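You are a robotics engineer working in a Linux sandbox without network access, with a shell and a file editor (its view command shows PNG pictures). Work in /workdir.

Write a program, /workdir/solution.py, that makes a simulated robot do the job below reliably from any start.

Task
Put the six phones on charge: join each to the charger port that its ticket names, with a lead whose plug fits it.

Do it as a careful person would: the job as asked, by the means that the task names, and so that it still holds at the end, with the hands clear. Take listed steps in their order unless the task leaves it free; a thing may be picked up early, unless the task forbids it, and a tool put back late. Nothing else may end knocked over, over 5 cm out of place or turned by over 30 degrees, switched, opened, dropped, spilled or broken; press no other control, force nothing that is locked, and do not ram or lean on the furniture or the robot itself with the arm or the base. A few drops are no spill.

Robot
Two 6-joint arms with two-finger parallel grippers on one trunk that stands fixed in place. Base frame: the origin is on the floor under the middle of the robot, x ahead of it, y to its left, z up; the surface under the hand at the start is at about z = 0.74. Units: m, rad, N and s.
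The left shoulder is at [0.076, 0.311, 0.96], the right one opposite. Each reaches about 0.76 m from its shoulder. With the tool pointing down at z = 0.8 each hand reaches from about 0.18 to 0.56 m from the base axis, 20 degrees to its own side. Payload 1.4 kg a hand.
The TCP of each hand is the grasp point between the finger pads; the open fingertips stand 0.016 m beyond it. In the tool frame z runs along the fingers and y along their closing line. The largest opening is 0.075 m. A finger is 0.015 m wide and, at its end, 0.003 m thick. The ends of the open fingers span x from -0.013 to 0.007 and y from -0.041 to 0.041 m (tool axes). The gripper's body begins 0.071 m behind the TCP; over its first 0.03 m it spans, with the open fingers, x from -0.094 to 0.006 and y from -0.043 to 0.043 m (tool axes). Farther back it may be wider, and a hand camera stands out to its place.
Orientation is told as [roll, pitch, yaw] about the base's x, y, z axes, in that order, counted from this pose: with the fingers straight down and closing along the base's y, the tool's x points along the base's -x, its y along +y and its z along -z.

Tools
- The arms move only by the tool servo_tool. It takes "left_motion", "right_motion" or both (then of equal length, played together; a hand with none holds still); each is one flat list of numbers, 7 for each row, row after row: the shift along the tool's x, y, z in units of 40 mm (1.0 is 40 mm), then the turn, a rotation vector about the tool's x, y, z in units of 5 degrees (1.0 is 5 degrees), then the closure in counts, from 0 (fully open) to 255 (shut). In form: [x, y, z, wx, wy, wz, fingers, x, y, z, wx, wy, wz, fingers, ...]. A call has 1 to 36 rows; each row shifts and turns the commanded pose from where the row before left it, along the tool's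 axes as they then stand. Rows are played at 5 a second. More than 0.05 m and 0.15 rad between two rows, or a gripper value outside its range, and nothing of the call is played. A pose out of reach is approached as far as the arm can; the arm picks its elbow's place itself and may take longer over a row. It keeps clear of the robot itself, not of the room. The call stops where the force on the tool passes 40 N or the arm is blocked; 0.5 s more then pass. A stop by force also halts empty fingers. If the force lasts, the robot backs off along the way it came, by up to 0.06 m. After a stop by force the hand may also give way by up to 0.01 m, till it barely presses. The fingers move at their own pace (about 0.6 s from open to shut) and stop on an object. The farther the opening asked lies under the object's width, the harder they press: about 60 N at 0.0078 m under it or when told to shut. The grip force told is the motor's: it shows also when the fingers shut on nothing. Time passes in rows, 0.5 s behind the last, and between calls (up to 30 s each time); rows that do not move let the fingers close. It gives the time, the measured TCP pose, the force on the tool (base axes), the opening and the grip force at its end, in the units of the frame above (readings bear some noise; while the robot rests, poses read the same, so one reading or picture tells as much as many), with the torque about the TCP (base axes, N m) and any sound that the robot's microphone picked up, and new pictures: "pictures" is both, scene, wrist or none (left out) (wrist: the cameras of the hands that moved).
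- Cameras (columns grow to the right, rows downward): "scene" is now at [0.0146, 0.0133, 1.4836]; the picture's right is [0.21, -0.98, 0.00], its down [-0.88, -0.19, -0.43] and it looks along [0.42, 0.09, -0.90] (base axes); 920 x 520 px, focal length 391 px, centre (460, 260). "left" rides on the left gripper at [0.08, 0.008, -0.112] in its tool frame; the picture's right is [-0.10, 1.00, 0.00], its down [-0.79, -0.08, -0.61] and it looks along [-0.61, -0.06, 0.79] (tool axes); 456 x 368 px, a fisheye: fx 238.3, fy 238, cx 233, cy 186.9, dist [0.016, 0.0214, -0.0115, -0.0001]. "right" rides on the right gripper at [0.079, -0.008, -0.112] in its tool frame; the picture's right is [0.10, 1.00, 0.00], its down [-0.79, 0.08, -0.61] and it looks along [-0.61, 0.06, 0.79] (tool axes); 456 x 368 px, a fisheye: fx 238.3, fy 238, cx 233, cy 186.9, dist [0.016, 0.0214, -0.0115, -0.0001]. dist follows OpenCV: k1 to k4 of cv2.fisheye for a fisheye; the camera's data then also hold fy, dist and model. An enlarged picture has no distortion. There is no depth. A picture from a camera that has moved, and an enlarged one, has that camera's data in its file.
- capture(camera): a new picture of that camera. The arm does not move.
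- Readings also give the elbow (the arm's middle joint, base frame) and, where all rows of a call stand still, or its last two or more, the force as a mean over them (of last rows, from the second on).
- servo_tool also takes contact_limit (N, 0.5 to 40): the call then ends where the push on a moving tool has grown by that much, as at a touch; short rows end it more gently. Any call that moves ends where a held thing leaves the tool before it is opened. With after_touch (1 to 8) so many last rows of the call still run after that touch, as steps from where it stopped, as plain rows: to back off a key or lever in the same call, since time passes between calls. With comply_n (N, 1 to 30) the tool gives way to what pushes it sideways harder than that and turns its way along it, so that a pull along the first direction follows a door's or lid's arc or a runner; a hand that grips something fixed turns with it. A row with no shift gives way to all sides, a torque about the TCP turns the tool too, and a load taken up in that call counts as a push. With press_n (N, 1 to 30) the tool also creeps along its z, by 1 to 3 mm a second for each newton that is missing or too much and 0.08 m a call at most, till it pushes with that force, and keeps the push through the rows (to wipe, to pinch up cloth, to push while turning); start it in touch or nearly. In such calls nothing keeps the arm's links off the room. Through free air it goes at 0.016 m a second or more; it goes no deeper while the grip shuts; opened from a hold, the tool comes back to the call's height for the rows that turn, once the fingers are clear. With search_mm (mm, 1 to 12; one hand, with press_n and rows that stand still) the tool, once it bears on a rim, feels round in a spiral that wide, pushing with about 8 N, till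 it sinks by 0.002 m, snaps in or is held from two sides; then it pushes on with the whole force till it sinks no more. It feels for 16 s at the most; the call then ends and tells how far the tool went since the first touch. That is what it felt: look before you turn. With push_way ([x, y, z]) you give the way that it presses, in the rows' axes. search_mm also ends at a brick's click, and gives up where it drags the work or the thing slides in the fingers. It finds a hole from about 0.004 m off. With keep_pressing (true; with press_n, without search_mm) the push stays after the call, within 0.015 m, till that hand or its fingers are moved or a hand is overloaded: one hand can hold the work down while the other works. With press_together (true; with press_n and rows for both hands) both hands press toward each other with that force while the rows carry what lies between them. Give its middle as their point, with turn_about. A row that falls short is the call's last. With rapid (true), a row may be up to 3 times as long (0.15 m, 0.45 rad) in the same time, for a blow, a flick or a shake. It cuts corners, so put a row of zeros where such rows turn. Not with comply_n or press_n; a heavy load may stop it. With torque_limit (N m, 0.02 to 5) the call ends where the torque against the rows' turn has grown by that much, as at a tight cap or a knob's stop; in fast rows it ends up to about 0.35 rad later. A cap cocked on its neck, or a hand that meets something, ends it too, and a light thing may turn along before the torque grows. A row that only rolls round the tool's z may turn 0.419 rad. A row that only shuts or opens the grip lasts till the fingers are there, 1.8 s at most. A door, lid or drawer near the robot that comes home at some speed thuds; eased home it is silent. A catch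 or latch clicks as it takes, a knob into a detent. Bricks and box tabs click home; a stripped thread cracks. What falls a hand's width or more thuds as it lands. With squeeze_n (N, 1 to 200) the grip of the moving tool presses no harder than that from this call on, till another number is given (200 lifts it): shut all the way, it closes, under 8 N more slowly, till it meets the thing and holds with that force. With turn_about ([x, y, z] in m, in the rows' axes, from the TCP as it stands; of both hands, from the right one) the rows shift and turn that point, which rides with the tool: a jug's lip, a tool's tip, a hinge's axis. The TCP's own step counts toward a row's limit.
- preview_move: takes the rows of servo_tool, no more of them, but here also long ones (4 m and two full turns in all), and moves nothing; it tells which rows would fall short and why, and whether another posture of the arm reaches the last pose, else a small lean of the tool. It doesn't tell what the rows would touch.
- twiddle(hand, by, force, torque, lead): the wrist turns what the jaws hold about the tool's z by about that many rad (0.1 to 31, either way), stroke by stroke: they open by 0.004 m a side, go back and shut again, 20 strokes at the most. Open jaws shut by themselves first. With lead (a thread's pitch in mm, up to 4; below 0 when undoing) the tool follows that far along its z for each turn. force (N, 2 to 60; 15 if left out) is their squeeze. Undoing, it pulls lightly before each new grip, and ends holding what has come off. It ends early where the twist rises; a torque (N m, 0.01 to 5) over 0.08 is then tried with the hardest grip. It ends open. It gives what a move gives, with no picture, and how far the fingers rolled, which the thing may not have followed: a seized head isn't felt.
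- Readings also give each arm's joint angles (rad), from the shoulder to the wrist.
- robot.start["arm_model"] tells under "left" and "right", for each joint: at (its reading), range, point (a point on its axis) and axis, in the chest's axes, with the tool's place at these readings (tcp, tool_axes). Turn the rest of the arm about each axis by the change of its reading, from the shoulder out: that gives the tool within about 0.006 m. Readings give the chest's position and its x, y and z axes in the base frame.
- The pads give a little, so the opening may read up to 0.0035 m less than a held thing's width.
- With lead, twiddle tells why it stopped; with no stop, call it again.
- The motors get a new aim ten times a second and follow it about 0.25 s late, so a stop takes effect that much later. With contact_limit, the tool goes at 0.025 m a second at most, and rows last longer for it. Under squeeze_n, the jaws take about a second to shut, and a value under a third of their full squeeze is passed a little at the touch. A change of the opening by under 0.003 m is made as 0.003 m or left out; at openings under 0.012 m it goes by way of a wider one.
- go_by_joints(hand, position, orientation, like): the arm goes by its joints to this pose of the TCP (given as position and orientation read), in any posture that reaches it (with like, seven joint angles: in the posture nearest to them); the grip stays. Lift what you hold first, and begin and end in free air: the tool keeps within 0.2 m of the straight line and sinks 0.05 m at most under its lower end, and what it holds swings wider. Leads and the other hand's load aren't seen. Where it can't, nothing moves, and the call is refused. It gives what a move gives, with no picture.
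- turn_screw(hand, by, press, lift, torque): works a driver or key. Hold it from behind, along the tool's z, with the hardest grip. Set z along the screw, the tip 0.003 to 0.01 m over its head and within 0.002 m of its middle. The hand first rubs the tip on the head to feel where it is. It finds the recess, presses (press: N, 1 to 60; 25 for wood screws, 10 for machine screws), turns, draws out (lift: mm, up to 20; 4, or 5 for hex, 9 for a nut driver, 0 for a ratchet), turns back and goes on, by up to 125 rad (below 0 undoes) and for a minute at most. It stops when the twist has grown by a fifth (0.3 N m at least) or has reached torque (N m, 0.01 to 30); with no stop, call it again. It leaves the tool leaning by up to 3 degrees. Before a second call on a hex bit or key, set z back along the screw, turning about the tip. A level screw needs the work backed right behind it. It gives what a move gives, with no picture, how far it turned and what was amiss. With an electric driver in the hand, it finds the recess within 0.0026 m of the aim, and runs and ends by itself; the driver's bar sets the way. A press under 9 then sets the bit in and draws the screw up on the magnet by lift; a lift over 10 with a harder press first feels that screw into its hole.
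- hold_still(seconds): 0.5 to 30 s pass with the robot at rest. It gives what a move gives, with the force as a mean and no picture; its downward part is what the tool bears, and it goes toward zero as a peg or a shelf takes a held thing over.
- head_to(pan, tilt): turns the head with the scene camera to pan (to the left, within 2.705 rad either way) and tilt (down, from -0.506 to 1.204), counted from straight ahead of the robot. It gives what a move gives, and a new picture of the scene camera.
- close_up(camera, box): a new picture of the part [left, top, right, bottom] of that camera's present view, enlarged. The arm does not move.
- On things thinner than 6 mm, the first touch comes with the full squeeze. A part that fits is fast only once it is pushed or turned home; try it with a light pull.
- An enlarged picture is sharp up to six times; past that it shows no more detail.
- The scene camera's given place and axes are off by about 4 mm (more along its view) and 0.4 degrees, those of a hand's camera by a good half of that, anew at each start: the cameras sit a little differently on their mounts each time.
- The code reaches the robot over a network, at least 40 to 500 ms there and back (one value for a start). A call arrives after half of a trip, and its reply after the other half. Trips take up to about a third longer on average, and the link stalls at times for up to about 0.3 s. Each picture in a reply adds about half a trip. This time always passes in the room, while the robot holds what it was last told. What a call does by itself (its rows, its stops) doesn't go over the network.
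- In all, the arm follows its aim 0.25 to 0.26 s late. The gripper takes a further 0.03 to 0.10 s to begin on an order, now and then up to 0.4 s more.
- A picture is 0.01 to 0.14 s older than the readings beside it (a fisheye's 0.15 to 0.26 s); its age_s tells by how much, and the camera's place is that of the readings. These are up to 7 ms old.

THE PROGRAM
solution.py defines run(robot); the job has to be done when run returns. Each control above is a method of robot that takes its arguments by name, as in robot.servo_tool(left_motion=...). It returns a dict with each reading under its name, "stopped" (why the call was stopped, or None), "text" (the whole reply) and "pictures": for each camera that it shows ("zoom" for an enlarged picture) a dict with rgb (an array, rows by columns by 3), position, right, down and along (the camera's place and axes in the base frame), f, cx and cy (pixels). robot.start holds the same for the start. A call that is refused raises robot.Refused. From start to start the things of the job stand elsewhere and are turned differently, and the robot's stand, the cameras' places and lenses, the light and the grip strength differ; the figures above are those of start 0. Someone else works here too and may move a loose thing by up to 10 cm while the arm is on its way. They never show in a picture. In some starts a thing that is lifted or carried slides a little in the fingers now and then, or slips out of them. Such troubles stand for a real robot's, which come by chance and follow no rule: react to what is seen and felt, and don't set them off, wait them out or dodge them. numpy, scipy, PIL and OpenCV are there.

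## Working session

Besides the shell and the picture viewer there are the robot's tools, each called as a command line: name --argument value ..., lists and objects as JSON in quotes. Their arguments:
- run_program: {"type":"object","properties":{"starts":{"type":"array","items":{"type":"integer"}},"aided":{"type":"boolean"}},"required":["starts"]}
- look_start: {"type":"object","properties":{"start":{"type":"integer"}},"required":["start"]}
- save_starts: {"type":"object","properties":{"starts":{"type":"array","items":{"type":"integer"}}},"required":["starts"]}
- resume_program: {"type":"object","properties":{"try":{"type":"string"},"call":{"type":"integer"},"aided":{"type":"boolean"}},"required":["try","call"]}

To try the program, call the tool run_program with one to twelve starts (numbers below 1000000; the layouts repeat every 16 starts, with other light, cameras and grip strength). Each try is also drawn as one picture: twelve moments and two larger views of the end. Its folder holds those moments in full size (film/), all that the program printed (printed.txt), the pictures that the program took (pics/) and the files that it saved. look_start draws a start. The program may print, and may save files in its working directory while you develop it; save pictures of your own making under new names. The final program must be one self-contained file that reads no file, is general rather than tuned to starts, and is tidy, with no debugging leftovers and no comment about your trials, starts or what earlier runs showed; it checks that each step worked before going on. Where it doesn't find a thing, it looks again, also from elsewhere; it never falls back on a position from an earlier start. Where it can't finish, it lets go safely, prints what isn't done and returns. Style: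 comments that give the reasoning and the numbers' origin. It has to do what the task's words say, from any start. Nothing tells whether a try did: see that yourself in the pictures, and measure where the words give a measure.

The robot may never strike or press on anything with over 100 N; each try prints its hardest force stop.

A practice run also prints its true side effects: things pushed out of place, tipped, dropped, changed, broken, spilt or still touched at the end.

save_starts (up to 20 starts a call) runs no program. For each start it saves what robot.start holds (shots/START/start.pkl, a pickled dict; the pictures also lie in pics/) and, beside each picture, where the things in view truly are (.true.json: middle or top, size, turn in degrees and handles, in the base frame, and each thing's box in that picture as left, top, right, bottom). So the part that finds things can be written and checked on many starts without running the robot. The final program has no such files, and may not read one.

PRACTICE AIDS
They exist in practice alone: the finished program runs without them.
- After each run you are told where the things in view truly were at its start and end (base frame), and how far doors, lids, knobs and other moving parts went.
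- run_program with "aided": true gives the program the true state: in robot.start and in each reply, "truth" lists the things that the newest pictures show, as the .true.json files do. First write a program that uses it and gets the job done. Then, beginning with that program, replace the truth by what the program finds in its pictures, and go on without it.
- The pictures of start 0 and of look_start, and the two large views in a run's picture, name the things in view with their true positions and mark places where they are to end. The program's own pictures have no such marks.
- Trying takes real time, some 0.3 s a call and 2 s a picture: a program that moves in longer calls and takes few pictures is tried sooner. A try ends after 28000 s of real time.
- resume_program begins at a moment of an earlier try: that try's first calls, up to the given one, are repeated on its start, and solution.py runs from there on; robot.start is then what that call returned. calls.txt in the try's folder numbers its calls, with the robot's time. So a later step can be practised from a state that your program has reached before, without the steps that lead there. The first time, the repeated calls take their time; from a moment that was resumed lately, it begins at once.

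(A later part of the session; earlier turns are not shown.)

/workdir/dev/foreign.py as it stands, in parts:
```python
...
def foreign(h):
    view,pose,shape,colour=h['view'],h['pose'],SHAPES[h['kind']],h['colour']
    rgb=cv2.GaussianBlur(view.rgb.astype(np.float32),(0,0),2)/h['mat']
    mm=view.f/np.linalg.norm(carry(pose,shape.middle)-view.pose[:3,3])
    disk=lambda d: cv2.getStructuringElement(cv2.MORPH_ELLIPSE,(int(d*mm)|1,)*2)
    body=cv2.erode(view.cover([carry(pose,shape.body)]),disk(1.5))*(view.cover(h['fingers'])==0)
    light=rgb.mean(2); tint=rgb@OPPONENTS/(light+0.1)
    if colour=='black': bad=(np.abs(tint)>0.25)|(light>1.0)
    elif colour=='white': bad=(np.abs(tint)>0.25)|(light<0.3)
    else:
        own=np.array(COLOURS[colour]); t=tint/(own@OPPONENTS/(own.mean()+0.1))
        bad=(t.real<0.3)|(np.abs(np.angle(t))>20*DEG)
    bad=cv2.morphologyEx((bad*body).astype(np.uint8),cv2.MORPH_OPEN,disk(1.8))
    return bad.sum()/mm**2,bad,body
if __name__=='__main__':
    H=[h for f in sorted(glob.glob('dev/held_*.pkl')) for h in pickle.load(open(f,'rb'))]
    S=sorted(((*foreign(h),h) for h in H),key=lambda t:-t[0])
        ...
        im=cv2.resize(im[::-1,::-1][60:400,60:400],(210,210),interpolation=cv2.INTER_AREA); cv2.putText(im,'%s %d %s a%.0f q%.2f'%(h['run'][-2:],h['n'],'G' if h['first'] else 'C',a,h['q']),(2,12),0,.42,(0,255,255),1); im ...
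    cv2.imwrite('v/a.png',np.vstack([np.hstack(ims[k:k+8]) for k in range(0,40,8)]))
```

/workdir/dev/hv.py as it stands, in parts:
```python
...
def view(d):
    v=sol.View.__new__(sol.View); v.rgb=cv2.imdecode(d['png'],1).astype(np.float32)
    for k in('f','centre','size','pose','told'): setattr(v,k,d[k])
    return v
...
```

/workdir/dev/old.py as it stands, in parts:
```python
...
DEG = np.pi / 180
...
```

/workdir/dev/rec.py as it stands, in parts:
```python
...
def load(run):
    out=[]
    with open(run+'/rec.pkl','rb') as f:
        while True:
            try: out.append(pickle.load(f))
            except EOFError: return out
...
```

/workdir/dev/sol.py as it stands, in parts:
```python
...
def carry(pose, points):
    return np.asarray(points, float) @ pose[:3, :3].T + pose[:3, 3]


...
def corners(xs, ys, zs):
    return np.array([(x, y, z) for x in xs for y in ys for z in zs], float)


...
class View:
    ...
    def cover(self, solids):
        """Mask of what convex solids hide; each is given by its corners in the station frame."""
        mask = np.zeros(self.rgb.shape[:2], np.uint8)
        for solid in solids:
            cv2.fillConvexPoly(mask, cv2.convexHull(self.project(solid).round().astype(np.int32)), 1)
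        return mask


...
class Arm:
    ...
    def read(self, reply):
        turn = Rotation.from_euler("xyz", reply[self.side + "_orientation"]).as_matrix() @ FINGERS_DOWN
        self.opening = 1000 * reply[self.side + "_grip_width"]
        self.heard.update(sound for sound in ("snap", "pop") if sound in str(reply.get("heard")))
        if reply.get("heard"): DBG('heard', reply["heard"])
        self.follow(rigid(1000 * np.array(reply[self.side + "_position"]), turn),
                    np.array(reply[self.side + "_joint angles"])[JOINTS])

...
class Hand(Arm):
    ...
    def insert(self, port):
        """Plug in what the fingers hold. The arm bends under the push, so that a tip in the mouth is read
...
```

View /workdir/v/a.png

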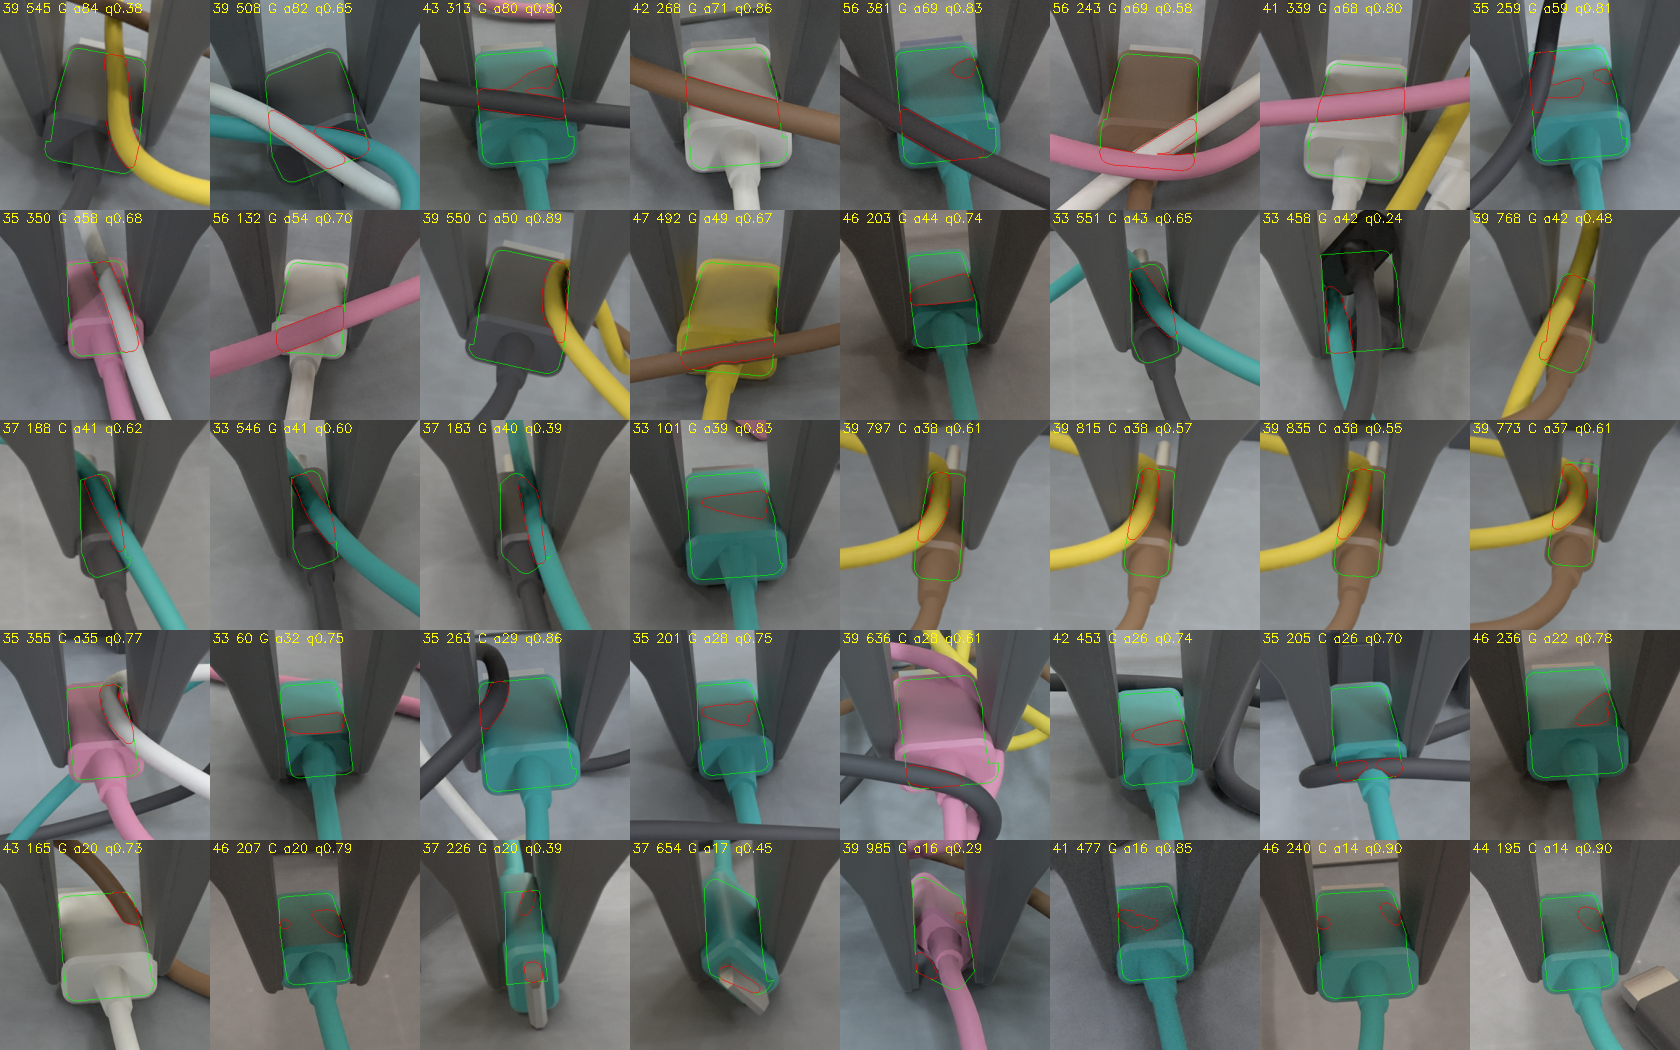

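```bash
cd /workdir && python3 - <<'E'
s=open('dev/foreign.py').read()
s=s.replace("body=cv2.erode(view.cover([carry(pose,shape.body)]),disk(1.5))*","top=corners((-0.7*shape.length,1),(0.7-shape.width/2,shape.width/2-0.7),[shape.height/2])\n    body=view.cover([carry(pose,top)])*")
s=s.replace("bad=(t.real<0.3)|(np.abs(np.angle(t))>20*DEG)","bad=(t.real<0.12)|(np.abs(t.imag)>0.2+0.3*t.real)")
s=s.replace("disk(1.8))","disk(1.5))").replace("S[:40]","S[:32]").replace("range(0,40,8)","range(0,32,8)")
s=s.replace("    ims=[]","    S=S[:29]+[s for s in S[29:] if s[3]['run'][-2:]=='44' and s[3]['n'] in (374,379)]+S[29:]\n    ims=[]")
open('dev/foreign.py','w').write(s)
E
python3 dev/foreign.py
```

```text
332 [45. 41. 33. 29. 28. 27. 26. 24. 23. 22. 22. 20. 20. 19. 16. 14. 12. 12.
 11.  7.  7.  4.  4.  2.  0.  0.  0.  0.  0.  0.  0.  0.  0.  0.  0.  0.
  0.  0.  0.  0.  0.  0.  0.  0.  0.  0.  0.  0.  0.  0.  0.  0.  0.  0.
  0.  0.  0.  0.  0.  0.]
```

View /workdir/v/a.png

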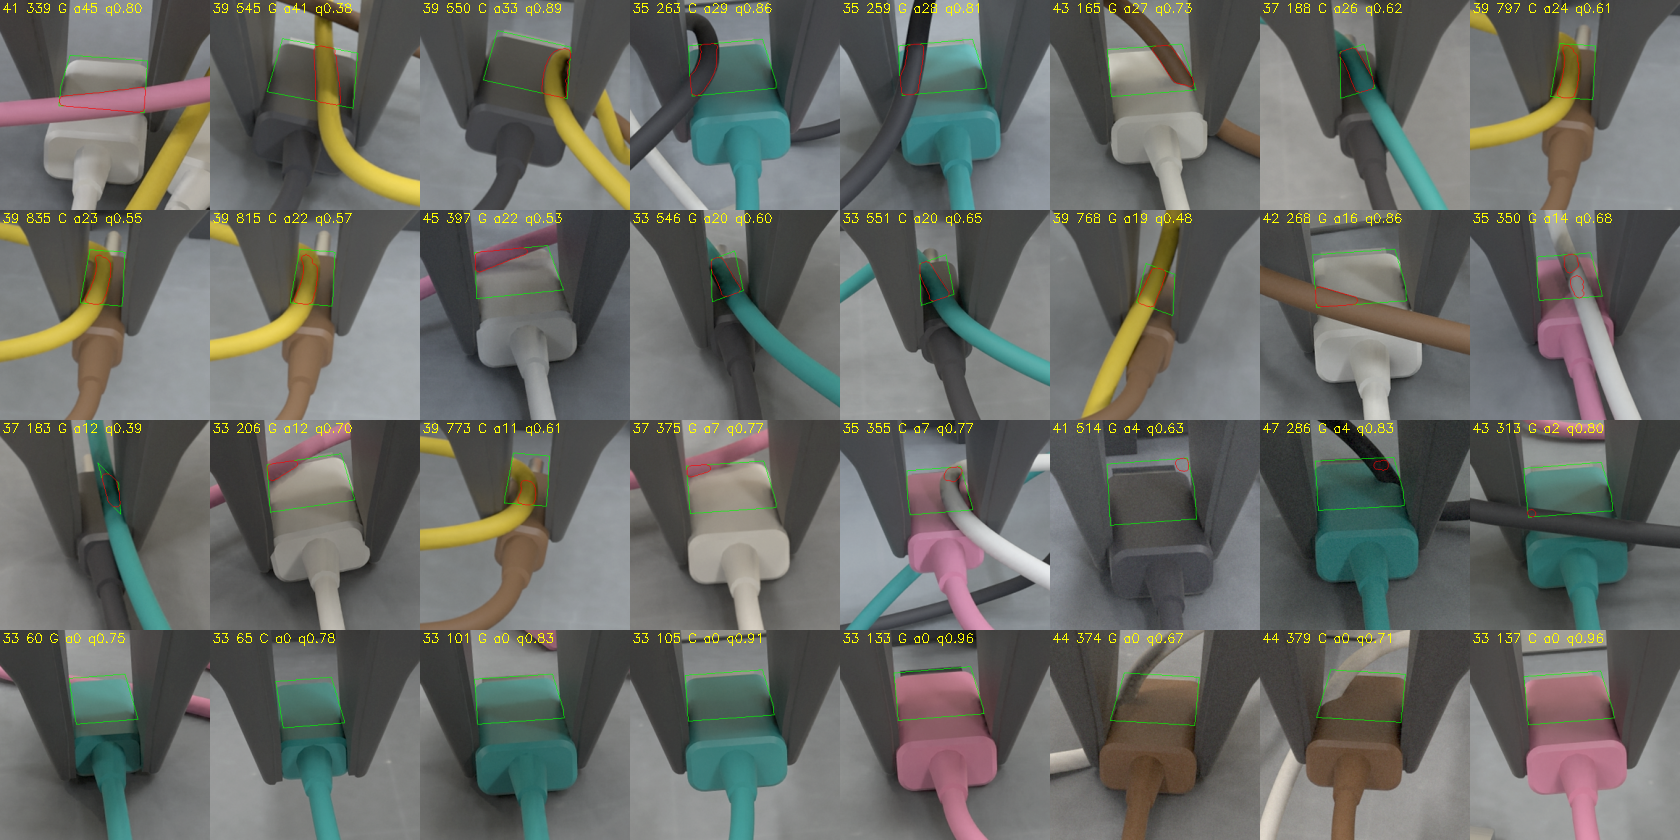

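```bash
cd /workdir && python3 - <<'E'
import sys,pickle,glob; sys.path.insert(0,'dev')
src=open('dev/foreign.py').read().split("if __name__")[0]
H=[h for f in sorted(glob.glob('dev/held_*.pkl')) for h in pickle.load(open(f,'rb'))]
for rule in ("0.35*np.median(t.real[body>0])","0.5*np.median(t.real[body>0])","(0.12 if colour=='teal' else 0.4)","(0.12 if colour=='teal' else 0.5)"):
    g={}; exec(src.replace("t.real<0.12","t.real<"+rule),g)
    print(rule,' '.join('%s@%d%s:%.0f'%(h['run'][-2:],h['n'],'G' if h['first'] else 'C',a) for h in H for a in [g['foreign'](h)[0]] if a>3 and h['colour'] not in('black','white')))
E
```

```text
0.35*np.median(t.real[body>0]) 35@259G:29 35@263C:30 35@350G:24 35@355C:25 39@768G:19 39@773C:13 39@797C:24 39@815C:22 39@835C:23 39@985G:3 44@379C:17 46@203G:5 47@286G:12
0.5*np.median(t.real[body>0]) 35@259G:30 35@263C:31 35@350G:26 35@355C:26 39@768G:25 39@773C:14 39@797C:24 39@815C:22 39@835C:23 39@985G:4 43@313G:8 44@374G:3 44@379C:22 46@203G:15 47@286G:15
(0.12 if colour=='teal' else 0.4) 35@259G:28 35@263C:29 35@350G:26 35@355C:26 39@768G:19 39@773C:13 39@797C:24 39@815C:22 39@835C:23 39@985G:4 44@374G:4 44@379C:22 47@286G:4
(0.12 if colour=='teal' else 0.5) 35@259G:28 35@263C:29 35@350G:27 35@355C:28 39@768G:19 39@773C:14 39@797C:24 39@815C:22 39@835C:23 39@985G:5 44@374G:18 44@379C:23 47@286G:4
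```

```bash
cd /workdir; wc -l src/*.py; cat src/a_*.py src/b_*.py
```

```text
  183 src/a_geom.py
  143 src/b_station.py
  125 src/c_scene.py
  148 src/d_plugs.py
  300 src/e_arm.py
  177 src/f_table.py
  359 src/g_hand.py
  275 src/h_job.py
 1710 total
"""Put six phones on charge.

The head camera finds the charger and the phones, reads the tickets, and after every step shows where
the leads lie. A hand takes a plug off the mat, sees with its own camera how the plug sits and where
the port is, rubs the tip over the port till it catches, and pushes till the catch is heard to snap.
A step that fails leaves the hand empty and parked, and the next look at the table decides what follows.

Lengths are in mm and angles in rad, unless said otherwise. Poses are 4 x 4 matrices. The station frame
has its origin on the mat under the middle of the charger's face, x into the charger, y to the left, z up.
"""
from collections import Counter
from contextlib import suppress
from itertools import combinations, permutations, product

import cv2
import numpy as np
from scipy import ndimage
from scipy.linalg import block_diag
from scipy.optimize import linear_sum_assignment
from scipy.spatial.transform import Rotation

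DEG = np.pi / 180
X, Y, Z = np.eye(3)


class Setback(Exception):
    """A step did not work out; the hand has to let go and the table be looked at anew."""


# ---------------------------------------------------------------- geometry

def rigid(shift=(0, 0, 0), turn=np.eye(3)):
    pose = np.eye(4)
    pose[:3, :3], pose[:3, 3] = turn, shift
    return pose


def turned(axis, angle):
    return rigid(turn=Rotation.from_rotvec(np.multiply(axis, angle)).as_matrix())


def motion(six):
    """The pose that a shift and a rotation vector stand for."""
    return rigid(six[:3], Rotation.from_rotvec(six[3:]).as_matrix())


def as_six(pose):
    return np.r_[pose[:3, 3], Rotation.from_matrix(pose[:3, :3]).as_rotvec()]


def inverse(pose):
    return rigid(-pose[:3, :3].T @ pose[:3, 3], pose[:3, :3].T)


def carry(pose, points):
    return np.asarray(points, float) @ pose[:3, :3].T + pose[:3, 3]


def between(start, end, part):
    """The pose so far along the straight way from start to end."""
    return start @ motion(as_six(inverse(start) @ end) * part)


def heading(pose):
    return np.arctan2(pose[1, 0], pose[0, 0])


def spread(mm, degrees):
    """Covariance of a pose from the standard deviations of its shifts and turns."""
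    return np.diag(np.r_[np.ones(3) * mm, np.ones(3) * degrees * DEG] ** 2)


def corners(xs, ys, zs):
    return np.array([(x, y, z) for x in xs for y in ys for z in zs], float)


# ---------------------------------------------------------------- pictures

class View:
    """A pinhole picture. `told` is the camera's pose as the robot gives it, `pose` the best
    guess of it in the station frame; its axes are the picture's right, down and along."""

    def __init__(self, picture, correction=np.eye(4)):
        self.rgb = picture["rgb"].astype(np.float32)
        self.f = picture["f"]
        self.centre = np.array([picture["cx"], picture["cy"]]) - 0.5
        self.size = np.array(self.rgb.shape[1::-1])
        self.told = camera_pose(picture)
        self.pose = correction @ self.told

    def pixels(self, seen):
        """Pixels of points given in the camera's frame."""
        return self.centre + self.f * seen[..., :2] / np.maximum(seen[..., 2:], 1.0)

    def project(self, points):
        return self.pixels(carry(inverse(self.pose), points))

    def inside(self, pixels, margin=0):
        return np.all((pixels >= margin) & (pixels <= self.size - 1 - margin), axis=-1)

    def cover(self, solids):
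        """Mask of what convex solids hide; each is given by its corners in the station frame."""
        mask = np.zeros(self.rgb.shape[:2], np.uint8)
        for solid in solids:
            cv2.fillConvexPoly(mask, cv2.convexHull(self.project(solid).round().astype(np.int32)), 1)
        return mask


def camera_pose(picture):
    axes = np.column_stack([picture["right"], picture["down"], picture["along"]])
    return rigid(1000 * np.asarray(picture["position"]), Rotation.from_matrix(axes).as_matrix())


def sample(image, pixels):
    pixels = pixels.astype(np.float32)
    return cv2.remap(image, pixels[..., 0], pixels[..., 1], cv2.INTER_LINEAR, borderMode=cv2.BORDER_REPLICATE)


def lattice(xs, ys, zs):
    """Points of a plane, one of the three being a single number; rows and columns as given."""
    return np.stack(np.meshgrid(xs, ys, zs, indexing="ij"), -1).squeeze()


def flatten(views, points):
    """Picture of a lattice of points, each from the view that has it farthest from its border."""
    image = np.zeros(points.shape[:2] + (3,), np.float32)
    best = np.zeros(points.shape[:2])
    for view in views:
        pixels = view.project(points)
        room = np.minimum(pixels, view.size - 1 - pixels).min(-1)
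        image[room > best] = sample(view.rgb, pixels)[room > best]
        best = np.maximum(best, room)
    return image


def profiles(image, pixels, normals, reach):
    """The image along each normal, in steps of a pixel, averaged a little along the edge."""
    line = pixels[:, None] + normals[:, None] * np.arange(-reach, reach + 1)[:, None]
    side = normals[:, None, ::-1] * (1, -1)
    return np.mean([sample(image, line + side * k) for k in (-1.5, 0, 1.5)], axis=0)


def steepest(slope, fit_to_be_edge, reach):
    """Offset of the steepest allowed place within reach of each profile's middle; nan for none."""
    offsets = np.arange(slope.shape[1]) - slope.shape[1] // 2
    before, after = np.roll(slope, 1, 1), np.roll(slope, -1, 1)
    peak = (slope >= before) & (slope > after) & fit_to_be_edge & (np.abs(offsets) <= reach)
    worth = np.where(peak, slope / (1 + (offsets / reach) ** 2), 0)
    at = np.arange(len(slope)), worth.argmax(1)
    vertex = (before[at] - after[at]) / np.minimum(2 * (before[at] + after[at] - 2 * slope[at]), -1e-6)
    return np.where(worth[at] > 0, offsets[at[1]] + vertex, np.nan)


def fit_pose(view, guess, doubt, outline, find, reaches, noise, change=np.zeros(6)):
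    """Fit a thing's edges to a picture, by robust least squares with the guess as a prior.

    guess: the thing's pose in the camera's frame; doubt: its covariance, in the thing's frame.
    outline(pose) gives points on edges (thing's frame), their normals in the picture and tags;
    find(pixels, normals, tags, reach) how far along its normal each edge is seen.
    reaches: how far to look in each round (mm); noise: the error of one such sighting (mm).
    Returns the correction of the guess, its covariance, the points and which of them agree.
    """
    # A seventh unknown is how far blur and glare push all edges outwards.
    prior, change = np.linalg.inv(block_diag(doubt, 0.08 ** 2)), np.r_[change, 0]
    for reach in reaches:
        pose = guess @ motion(change[:6])
        points, normals, tags = outline(pose)
        if len(points) == 0:
            return change[:6], doubt, points, np.zeros(0, bool)
        seen = carry(pose, points)
        scale = view.f / seen[:, 2]
        offsets = find(view.pixels(seen), normals, tags, max(2, round(reach * np.median(scale))))
        found = np.isfinite(offsets)
        across = np.c_[normals, -np.sum(normals * seen[:, :2], 1) / seen[:, 2]] @ pose[:3, :3]
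        slopes = np.c_[across, np.cross(points, across), np.ones(len(points))]
        wanted = np.nan_to_num(offsets) / scale + slopes[:, :6] @ change[:6]
        fine = max(0.15, 0.5 / np.median(scale))  # neither model nor picture is better than this
        for width in np.maximum(fine, reach * np.array([1, 0.5, 0.3, 0.2, 0.2])):
            weights = found / (1 + ((wanted - slopes @ change) / width) ** 2) / noise ** 2
            known = prior + slopes.T @ (slopes * weights[:, None])
            change = np.linalg.solve(known, slopes.T @ (weights * wanted))
    agree = found & (np.abs(wanted - slopes @ change) < 2.5 * fine)
    return change[:6], np.linalg.inv(known)[:6, :6], points, agree


# ---------------------------------------------------------------- the station

# Sizes of the equipment, measured from pictures.
PORT_HEIGHT = 30.0                       # every port, on the charger and on the cradled phones
PORT_PITCH = 34.0
CHARGER_TOP, CHARGER_HALF = 50.0, 106.0
NUMBER_X, NUMBER_HALF = 21.85, (16.5, 14.0)  # black number plates on the charger's top
PHONE_TOP = 36.7
TICKET_HALF = (20.1, 19.1)
OPENING = {"wide": (6.7, 2.9), "small": (4.5, 1.45), "pin": (1.9, 1.9)}  # half width, half height


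class Port:
    def __init__(self, name, kind, y):
        self.name, self.kind = name, kind
        self.place = np.array([0.0, y, PORT_HEIGHT])
        self.colour = None  # of the lead that is plugged in

    def edges(self):
        half_width, half_height = OPENING[self.kind]
        if self.kind != "pin":
            return panel_edges(self.place, Y * half_width, Z * half_height, 1)
        angles = np.arange(32) * np.pi / 16
        out = np.outer(np.cos(angles), Y) + np.outer(np.sin(angles), Z)
        return np.hstack([self.place + out * half_width, out, np.cross(out, X), np.ones((32, 1))])


def panel_edges(middle, first, second, sign):
    """Samples of a rectangle's edges, kept off its corners: rows of point, outward direction,
    direction along the edge, and +1 where the outside is the brighter side, else -1."""
    rows = []
    for out, along in ((first, second), (-first, second), (second, first), (-second, first)):
        length = np.linalg.norm(along)
        for part in np.linspace(-0.65, 0.65, 7 if length > 4 else 4):
            rows.append(np.r_[middle + out + part * along, out / np.linalg.norm(out), along / length, sign])
    return np.array(rows)


class Station:
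    """The charger and the phones in a row with it, as edges that a camera can be located by."""

    def __init__(self):
        self.charger = [Port(f"charger port {k + 1}", "wide", (2.5 - k) * PORT_PITCH) for k in range(6)]
        self.phones = []   # their ports
        self.tickets = []  # middles, in the order of the phones

    def filled(self):
        return [port for port in self.charger + self.phones if port.colour]

    def obstacles(self):
        """Points on what the fingers can run into: the top edge of the charger and the phones, the
        cradles' posts, which stand out by 8 mm on either side of a phone's port, and the plugs that are in."""
        ys = np.arange(-450.0, 450, 2)
        aside = np.abs(ys[:, None] - [port.place[1] for port in self.phones]).min(1)
        tops = np.where(np.abs(ys) < CHARGER_HALF, CHARGER_TOP, PHONE_TOP)
        edge = np.c_[-8 * ((aside > 17) & (aside < 32)), ys, tops]
        return np.vstack([edge] + [self.plug_in(port) for port in self.filled()])

    @staticmethod
    def plug_in(port):
        """Points on the plug that sits, or will sit, in a port, with its stiff sleeve."""
        shape = SHAPES[port.kind]
        body = corners(np.arange(-shape.length, 0, 4), np.array([-0.5, 0, 0.5]) * shape.width, (-4, 4))
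        return port.place + np.vstack([body, corners(-shape.length - np.array([4, 8]), (-2.5, 2.5), (-2.5, 2.5))])

    def edges(self):
        plates = [panel_edges(np.array([NUMBER_X, port.place[1], CHARGER_TOP]),
                              X * NUMBER_HALF[0], Y * NUMBER_HALF[1], 1) for port in self.charger]
        tickets = [panel_edges(middle, X * TICKET_HALF[0], Y * TICKET_HALF[1], -1) for middle in self.tickets]
        return np.vstack(plates + tickets + [port.edges() for port in self.charger + self.phones if not port.colour])

    def locate(self, view, doubt, hidden=()):
        """Correct view.pose by the edges in sight. Returns the covariance left and the number
        of edge samples that agree, with the share that they make up of those in sight."""
        edges = self.edges()
        mask = view.cover(hidden)
        pixels = view.project(edges[:, :3])
        edges = edges[view.inside(pixels, 5) & (sample(mask, pixels[None])[0] == 0)]
        if len(edges) < 8:
            return doubt, 0, 0.0
        guess = inverse(view.pose)
        change, left, _, agree = fit_edges(view, guess, edges, doubt, (3.0, 2.0, 1.2, 0.7, 0.5),
                                           rough_change(view, edges, doubt))
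        view.pose = inverse(guess @ motion(change))
        return left, agree.sum(), agree.mean()


def edge_normals(view, pose, edges):
    """Pixels of edge samples and their normals in the picture, pointing to the brighter side."""
    pixels, out, along = (view.pixels(carry(pose, edges[:, :3] + 0.1 * step))
                          for step in (0, edges[:, 3:6], edges[:, 6:9]))
    normals = (along - pixels)[:, ::-1] * (1, -1)
    normals *= (np.sign(np.sum(normals * (out - pixels), 1)) * edges[:, 9])[:, None]
    return pixels, normals / (np.linalg.norm(normals, axis=1, keepdims=True) + 1e-12)


def fit_edges(view, guess, edges, doubt, reaches, change=np.zeros(6)):
    grey = view.rgb.mean(2)

    def outline(pose):
        return edges[:, :3], edge_normals(view, pose, edges)[1], None

    def find(pixels, normals, _, reach):
        line = profiles(grey, pixels, normals, reach + 4)
        slope = ndimage.gaussian_filter1d(line, 1.0, order=1)
        return steepest(slope, slope > 2.0 + 0.03 * line, reach)  # well above the cameras' grain

    return fit_pose(view, guess, doubt, outline, find, reaches, 0.4, change)


def rough_change(view, edges, doubt):
    """Where the edges fit the picture best, of all shifts, rolls and distances that the doubt allows.
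    The search is done at one pixel to the millimetre."""
    guess, points = inverse(view.pose), edges[:, :3]
    middle, ahead = points.mean(0), view.pose[:3, 2]
    shrink = min(1.0, carry(guess, middle)[2] / view.f)
    slopes = np.stack([(view.pixels(carry(guess @ motion(step), points)) - view.project(points)) / 1e-4
                       for step in 1e-4 * np.eye(6)], -1)
    reach = int(np.clip(3 * shrink * np.sqrt(np.trace(slopes.mean(0) @ doubt @ slopes.mean(0).T)), 3, 45))
    roll_steps = int(2.5 * np.sqrt(ahead @ doubt[3:, 3:] @ ahead) / DEG)
    towards = np.r_[ahead, np.cross(middle, ahead)]
    range_step = 0.025 * carry(guess, middle)[2]
    range_steps = int(2.5 * np.sqrt(towards @ doubt @ towards) / range_step)

    grey = np.log(cv2.resize(view.rgb.mean(2), None, fx=shrink, fy=shrink, interpolation=cv2.INTER_AREA) + 40)
    rise = np.stack([ndimage.gaussian_filter(grey, 1.0, order=order) for order in ((0, 1), (1, 0))], -1)
    rise = np.pad(np.clip(rise, -0.1, 0.1), ((2 * reach,) * 2, (2 * reach,) * 2, (0, 0)))
    windows = np.lib.stride_tricks.sliding_window_view(rise, (2 * reach + 1,) * 2, axis=(0, 1))
    best, wanted = -np.inf, None
    for roll in np.arange(-roll_steps, roll_steps + 1) * DEG:
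        for farther in np.arange(-range_steps, range_steps + 1) * range_step:
            pose = guess @ rigid(middle + ahead * farther) @ turned(ahead, roll) @ rigid(-middle)
            pixels, normals = edge_normals(view, pose, edges)
            u, v = np.clip(((pixels + 0.5) * shrink).astype(int) + reach, 0, np.array(windows.shape[1::-1]) - 1).T
            score = np.tensordot(normals.astype(np.float32), windows[v, u], 2)
            if score.max() > best:
                shift = np.array(np.unravel_index(score.argmax(), score.shape)[::-1]) - reach
                best, wanted = score.max(), pixels + shift / shrink
    slopes, weight = slopes.reshape(-1, 6), 10 * shrink ** 2 / len(points)
    return np.linalg.solve(np.linalg.inv(doubt) + weight * slopes.T @ slopes,
                           weight * slopes.T @ (wanted - view.project(points)).ravel())
```

```bash
cd /workdir; cat src/h_*.py
```

```text
# ---------------------------------------------------------------- the job

MAT_SPOTS = [(-125, 215, 0), (-125, -215, 0), (-310, 200, 0), (-310, -200, 0)]  # four enlarged pictures show the mat
TRIES = 14  # for each port


def line_through(*points):
    """Points all along a polyline."""
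    return np.vstack([np.linspace(start, end, 20) for start, end in zip(points, points[1:])])


def overlap(line, plug):
    """How much a cord along a line will cover a plug (0 to 1)."""
    return np.exp(-(np.linalg.norm(line - plug.middle[:2], axis=1).min() / 28) ** 2)


class Job:
    def __init__(self, robot):
        self.head = Head(robot)
        self.hands = [Hand(robot, side) for side in ("left", "right")]
        self.table = None
        self.leads = {}         # colour: the two ports that it is to join
        self.tries = Counter()  # by port
        self.reasons = {}       # port: what last went wrong with it
        self.letdowns = []      # sightings at which no plug could be taken
        self.snapped = {}       # port: the colour of the plug that was heard to go home in it
        self.suspects = []      # ports whose plugs may have come loose
        self.busy = None        # the hand that is not parked

    def look(self):
        self.table = Table([self.head.zoom(spot, 460) for spot in MAT_SPOTS], self.head.station)
        SHOW('image', 'plan', flatten(self.table.views, lattice(np.arange(-330.0, 60), np.arange(-460.0, 460), 5))[::-1, ::-1])

    def share_out(self):
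        """Give each phone a lead that fits it, so that the leads have the least way to go."""
        self.look()
        cost = np.zeros((len(COLOURS), len(self.head.jobs)))
        for i, colour in enumerate(COLOURS):
            found = {kind: self.table.sightings(colour, kind) for kind in SHAPES}
            DBG(colour, {kind: [round(float(plug.quality), 2) for plug in found[kind]] for kind in found})
            for j, (phone, port) in enumerate(self.head.jobs):
                for wide, plug in product(found["wide"][:1], found[phone.kind]):
                    if np.linalg.norm(plug.middle - wide.middle) > 15:
                        way = (plug.middle[1] - phone.place[1]) ** 2 + (wide.middle[1] - port.place[1]) ** 2
                        cost[i, j] = min(cost[i, j], way / 3000 ** 2 - plug.quality)
        leads, jobs = linear_sum_assignment(cost)
        self.leads = {list(COLOURS)[i]: self.head.jobs[j] for i, j in zip(leads, jobs)}
        DBG({colour: job[0].name for colour, job in self.leads.items()})
        return cost[leads, jobs].max() < -0.8

    def check_ports(self):
        """Note which plugs are still in their ports. A plug pops as its catch lets go, so that each
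        pop which no empty port accounts for makes suspects of those that aren't seen to be straight and home."""
        pops = sum(hand.heard.pop("pop", 0) for hand in self.hands)
        doubts = {}
        for port, colour in self.snapped.items():
            plug = self.table.at_port(port, colour)
            DBG('at', port.name, plug, '%.2f x %.1f a %.1f' % (plug.quality, plug.pose[0, 3], heading(plug.pose) / DEG))
            if self.table.gapes(port):
                if port.colour: DBG('NOTE lost', port.name, plug)
                port.colour, pops = None, pops - bool(port.colour)
            elif plug.quality > 0.6:
                if not port.colour: DBG('NOTE back', port.name, plug)
                port.colour = colour
                doubts[port] = max(-plug.pose[0, 3], abs(heading(plug.pose)) / (5 * DEG))
                if plug.pose[0, 3] < -2:
                    self.suspects.append(port)
            else:  # another cord may cover it, and a black plug hardly shows before a dark cradle
                doubts[port] = 0.6
        if pops > 0:
            self.suspects = sorted((port for port in doubts if doubts[port] > 0.5), key=doubts.get)
        self.suspects = [port for port in dict.fromkeys(self.suspects) if port.colour and self.tries[port] < TRIES]

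    def loose_plugs(self):
        """For each empty port the best sighting of its plug."""
        def trust(plug):
            return plug.quality - 0.1 * sum(np.linalg.norm(plug.middle - place) < 12 for place in self.letdowns)

        plugs = {}
        for colour, ports in self.leads.items():
            taken = []
            for port in sorted(ports, key=lambda port: port.kind != "wide"):  # a wide plug passes for any other
                if not port.colour:
                    seen = [plug for plug in self.table.sightings(colour, port.kind)
                            if all(np.linalg.norm(plug.middle - other.middle) > 15 for other in taken)]
                    if seen:
                        plugs[port] = max(seen, key=trust)
                        taken.append(plugs[port])
        return plugs

    def next_port(self, plugs):
        """A lead is finished before the next is begun, and in the order in which the finished ones
        cover the fewest plugs. Plugs near the station count most, as there is least room to get at them.
        A lead that lies on another goes before it, as it would be dragged into a tangle."""
        def harm(first, later):
            one, other = (port.place[1] for port in self.leads[first])
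            laid = line_through((0, one), (-50, one), (-190, (one + other) / 2), (-50, other), (0, other))
            covered = sum((overlap(laid, plug) + overlap(laid - (40, 0), plug))
                          * (1 + 2 * ramp(plug.middle[0], -110, -50))
                          for plug in plugs.values() if plug.colour == later)
            return covered + 2.5 * (on_top[first][later] > on_top[later][first])

        def first_end_cost(port):
            plug, y = plugs[port], port.place[1]
            laid = line_through((0, y), (-50, y), carry(plug.pose, -220 * X)[:2])
            partners = [other for other in plugs.values() if other.colour == plug.colour and other is not plug]
            return sum(overlap(laid, other) for other in partners) - plug.middle[0] / 150 + self.tries[port]

        def beneath(port):
            solid = self.head.station.plug_in(port)
            return [other for other in ports if other is not port
                    and clearance(plugs[other].grasp(), plugs[other].shape.width + SPARE, solid) < 3]

        on_top = {colour: Counter() for colour in COLOURS}
        for plug in plugs.values():
            on_top[plug.colour] += self.table.lying_on(plug)
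        DBG('ontop', {colour: {k: int(v) for k, v in counts.items()} for colour, counts in on_top.items() if counts})
        turn = min(self.tries[port] // 3 for port in plugs)  # after three tries the others get their turn
        ports = [port for port in plugs if self.tries[port] // 3 == turn]
        begun = [port for port in ports if any(end.colour for end in self.leads[plugs[port].colour])]
        colours = sorted({plugs[port].colour for port in begun or ports})
        harms = {pair: harm(*pair) for pair in permutations(colours, 2)}
        order = min(permutations(colours), key=lambda order: sum(harms[pair] for pair in combinations(order, 2)))
        port = min((port for port in ports if plugs[port].colour == order[0]), key=first_end_cost)
        for _ in range(3):  # whatever lies right under that port has to be fetched first
            port = next(iter(beneath(port)), port)
        return port

    def approach(self, plug, clutter):
        """Where the fingers can land clear of everything, how far they then have to slide the plug back
        to shed the cords that lie across its nose, and the room that they have."""
        opening, solids = plug.shape.width + SPARE, self.head.station.obstacles()
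        # Close to the station they take it farther back, at a flatter angle, and more squarely to the face.
        for back, flatter, squarer in ((0, 0, 0), (2, 5, 0), (4, 10, 0), (5, 10, 12)):
            skew = np.clip(-heading(plug.pose), -squarer * DEG, squarer * DEG)
            plug.hold = rigid(-back * X) @ turned(Z, skew) @ turned(Y, -flatter * DEG)
            if clearance(plug.grasp(), opening - 4, solids) > 1:
                break
        options = []
        for landing in range(-42, 22, 3):
            tool = plug.grasp(landing)
            firm = min(clearance(pose, opening - 4, solids) for pose in (tool, plug.grasp()))
            room = min(clearance(tool, opening, clutter), 7) if firm > 1 else firm - 10
            options.append((room - abs(landing) / 15, landing, room))
        _, landing, room = max(options)
        nose = GRIP_AT * plug.shape.length + plug.shape.tip + 8
        x, y, _ = carry(inverse(plug.footing()), clutter).T
        across = x[(x > landing) & (x < nose) & (np.abs(y) < plug.shape.width / 2 + 3)]
        return landing, nose - across.min(initial=nose), room

    def tow(self, plug, cord, clutter):
        """Draw a plug that is hemmed in back along its cord, to where there is the most room for the
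        fingers. They take the nearest free stretch of the cord and go the way that stays clearest of the others."""
        solids = self.head.station.obstacles()

        def room(place, opening):
            firm = clearance(grasp_pose(place), opening, solids)
            return min(clearance(grasp_pose(place), opening, clutter), 5) if firm > 2 else -np.inf

        if len(cord) < 10:
            return False
        steps = max(range(8, min(len(cord), 24)),  # about 5 cm, in the cord's steps of 4 mm
                    key=lambda k: room(cord[k], plug.shape.width + SPARE) - abs(k - 13) / 4)
        options = []
        for (count, place), angle in product(enumerate(cord[2:]), (0, -25, 25, -50, 50)):
            shift = -4 * steps * (place @ turned(Z, angle * DEG))[:3, 0]
            for facing in (0, np.pi):
                way = [rigid(shift * part) @ place @ turned(Z, facing) for part in (0, 0.3, 0.6, 1)]
                rooms = [room(place, CORD + SPARE) for place in way]
                if rooms[0] > -1.5 and min(rooms) > -np.inf:
                    options.append((2 * rooms[0] + np.mean(rooms) - count / 3 - abs(angle) / 20 - facing, way, shift))
        for _, way, shift in sorted(options, key=lambda option: -option[0])[:60]:
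            for hand in sorted(self.hands, key=lambda hand: -hand.sign * way[0][1, 3]):
                if all(hand.can_grasp(grasp_pose(place)) for place in way):
                    DBG('NOTE tow', hand.side, way[0][:3, 3].round()[:2], shift.round()[:2])
                    self.busy = hand
                    hand.tow(way[0], shift)
                    return True
        return False

    def connect(self, plug, port):
        """Plug in a plug, or else bring it into a better place for the next try."""
        cord = self.table.cord_behind(plug)
        clutter = self.table.clutter(plug, cord)
        for taken in (plug, plug.about_face()):  # a wrist cannot roll all the way round
            landing, slide, room = self.approach(taken, clutter)
            hands = [hand for hand in self.hands
                     if all(hand.can_grasp(taken.grasp(ahead)) for ahead in (landing, 0, -slide))]
            if hands:
                break
        DBG('MOVE', plug, plug.middle.round()[:2], round(heading(plug.pose) / DEG), port.name, [hand.side[0] for hand in hands], 'q%.2f' % plug.quality, 'land %d slide %.0f room %.0f' % (landing, slide, room), '' if taken is plug else 'REVERSED', 'HOLD%d' % -taken.hold[0, 3] if taken.hold[0, 3] else '')
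        # A plug that is hemmed in is towed; as it may spring back, each other try is made all the same.
        barred, tries = not hands or room < -8, self.tries[port]
        if (barred or room < 1 and tries % 2 == 1 or tries in (5, 8, 11)) and self.tow(plug, cord, clutter):
            return
        try:
            if barred:
                raise Setback(f"neither the {plug} nor its cord can be reached")
            side = plug.middle[1] + port.place[1]
            self.busy = max(hands, key=lambda hand: (hand.can_serve(port), hand.sign * side))
            self.busy.pick(taken, landing, slide)
        except Setback:
            self.letdowns.append(plug.middle)
            raise
        if taken is not plug:
            headings = np.copysign(np.arange(140, 50, -10), heading(taken.pose))  # turned as far as the wrist goes
            self.busy.put_down(self.table.clear_spots(plug.colour, plug.middle[1]), headings)
        elif not self.busy.can_serve(port):  # it is laid out for the other hand
            DBG('NOTE handed over')
            self.busy.put_down(self.table.clear_spots(plug.colour, port.place[1]))
        else:
            self.busy.insert(port)
            self.snapped[port] = port.colour

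    def reseat(self, plug, port):
        self.busy = max(self.hands, key=lambda hand: (hand.can_serve(port), hand.sign * port.place[1]))
        DBG('MOVE', plug, 'reseat', port.name, [self.busy.side])
        if self.busy.reseat(plug, port):
            self.suspects.clear()

    def attempt(self, step, plug, port):
        """Run one step, and leave the hand empty and parked whatever comes of it."""
        self.tries[port] += 1
        self.busy = None
        try:
            step(plug, port)
        except Setback as setback:
            DBG('SETBACK', setback)
            self.reasons[port] = setback
            if self.busy and self.busy.plug and not port.colour:
                with suppress(Setback):
                    self.busy.put_down(self.table.clear_spots(plug.colour, port.place[1]))
        if self.busy:
            self.busy.withdraw()

    def prepare(self):
        for hand in self.hands:
            hand.park()
        if not any(self.head.survey() and self.share_out() for _ in range(3)):
            raise Setback("the charger, six phones and their leads were not all found")
        for hand in self.hands:
            try:
                hand.calibrate(self.head)
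            finally:
                hand.withdraw()

    def work(self):
        while True:
            self.look()
            self.check_ports()
            if self.suspects:
                port = self.suspects.pop()
                self.attempt(self.reseat, self.table.at_port(port, port.colour), port)
                continue
            plugs = {port: plug for port, plug in self.loose_plugs().items() if self.tries[port] < TRIES}
            if not plugs:
                return
            port = self.next_port(plugs)
            self.attempt(self.connect, plugs[port], port)


def run(robot):
    job = Job(robot)
    try:
        job.prepare()
        job.work()
    except Setback as setback:
        print("Not done:", setback)
    for phone, port in job.head.jobs:
        reasons = [str(job.reasons.get(end, "no plug was found")) for end in (phone, port) if not end.colour]
        if reasons:
            print(f"Not done: {phone.name} is not joined to {port.name} ({'; '.join(reasons)}).")
    DBG('DONE', len(job.head.station.filled()))
```

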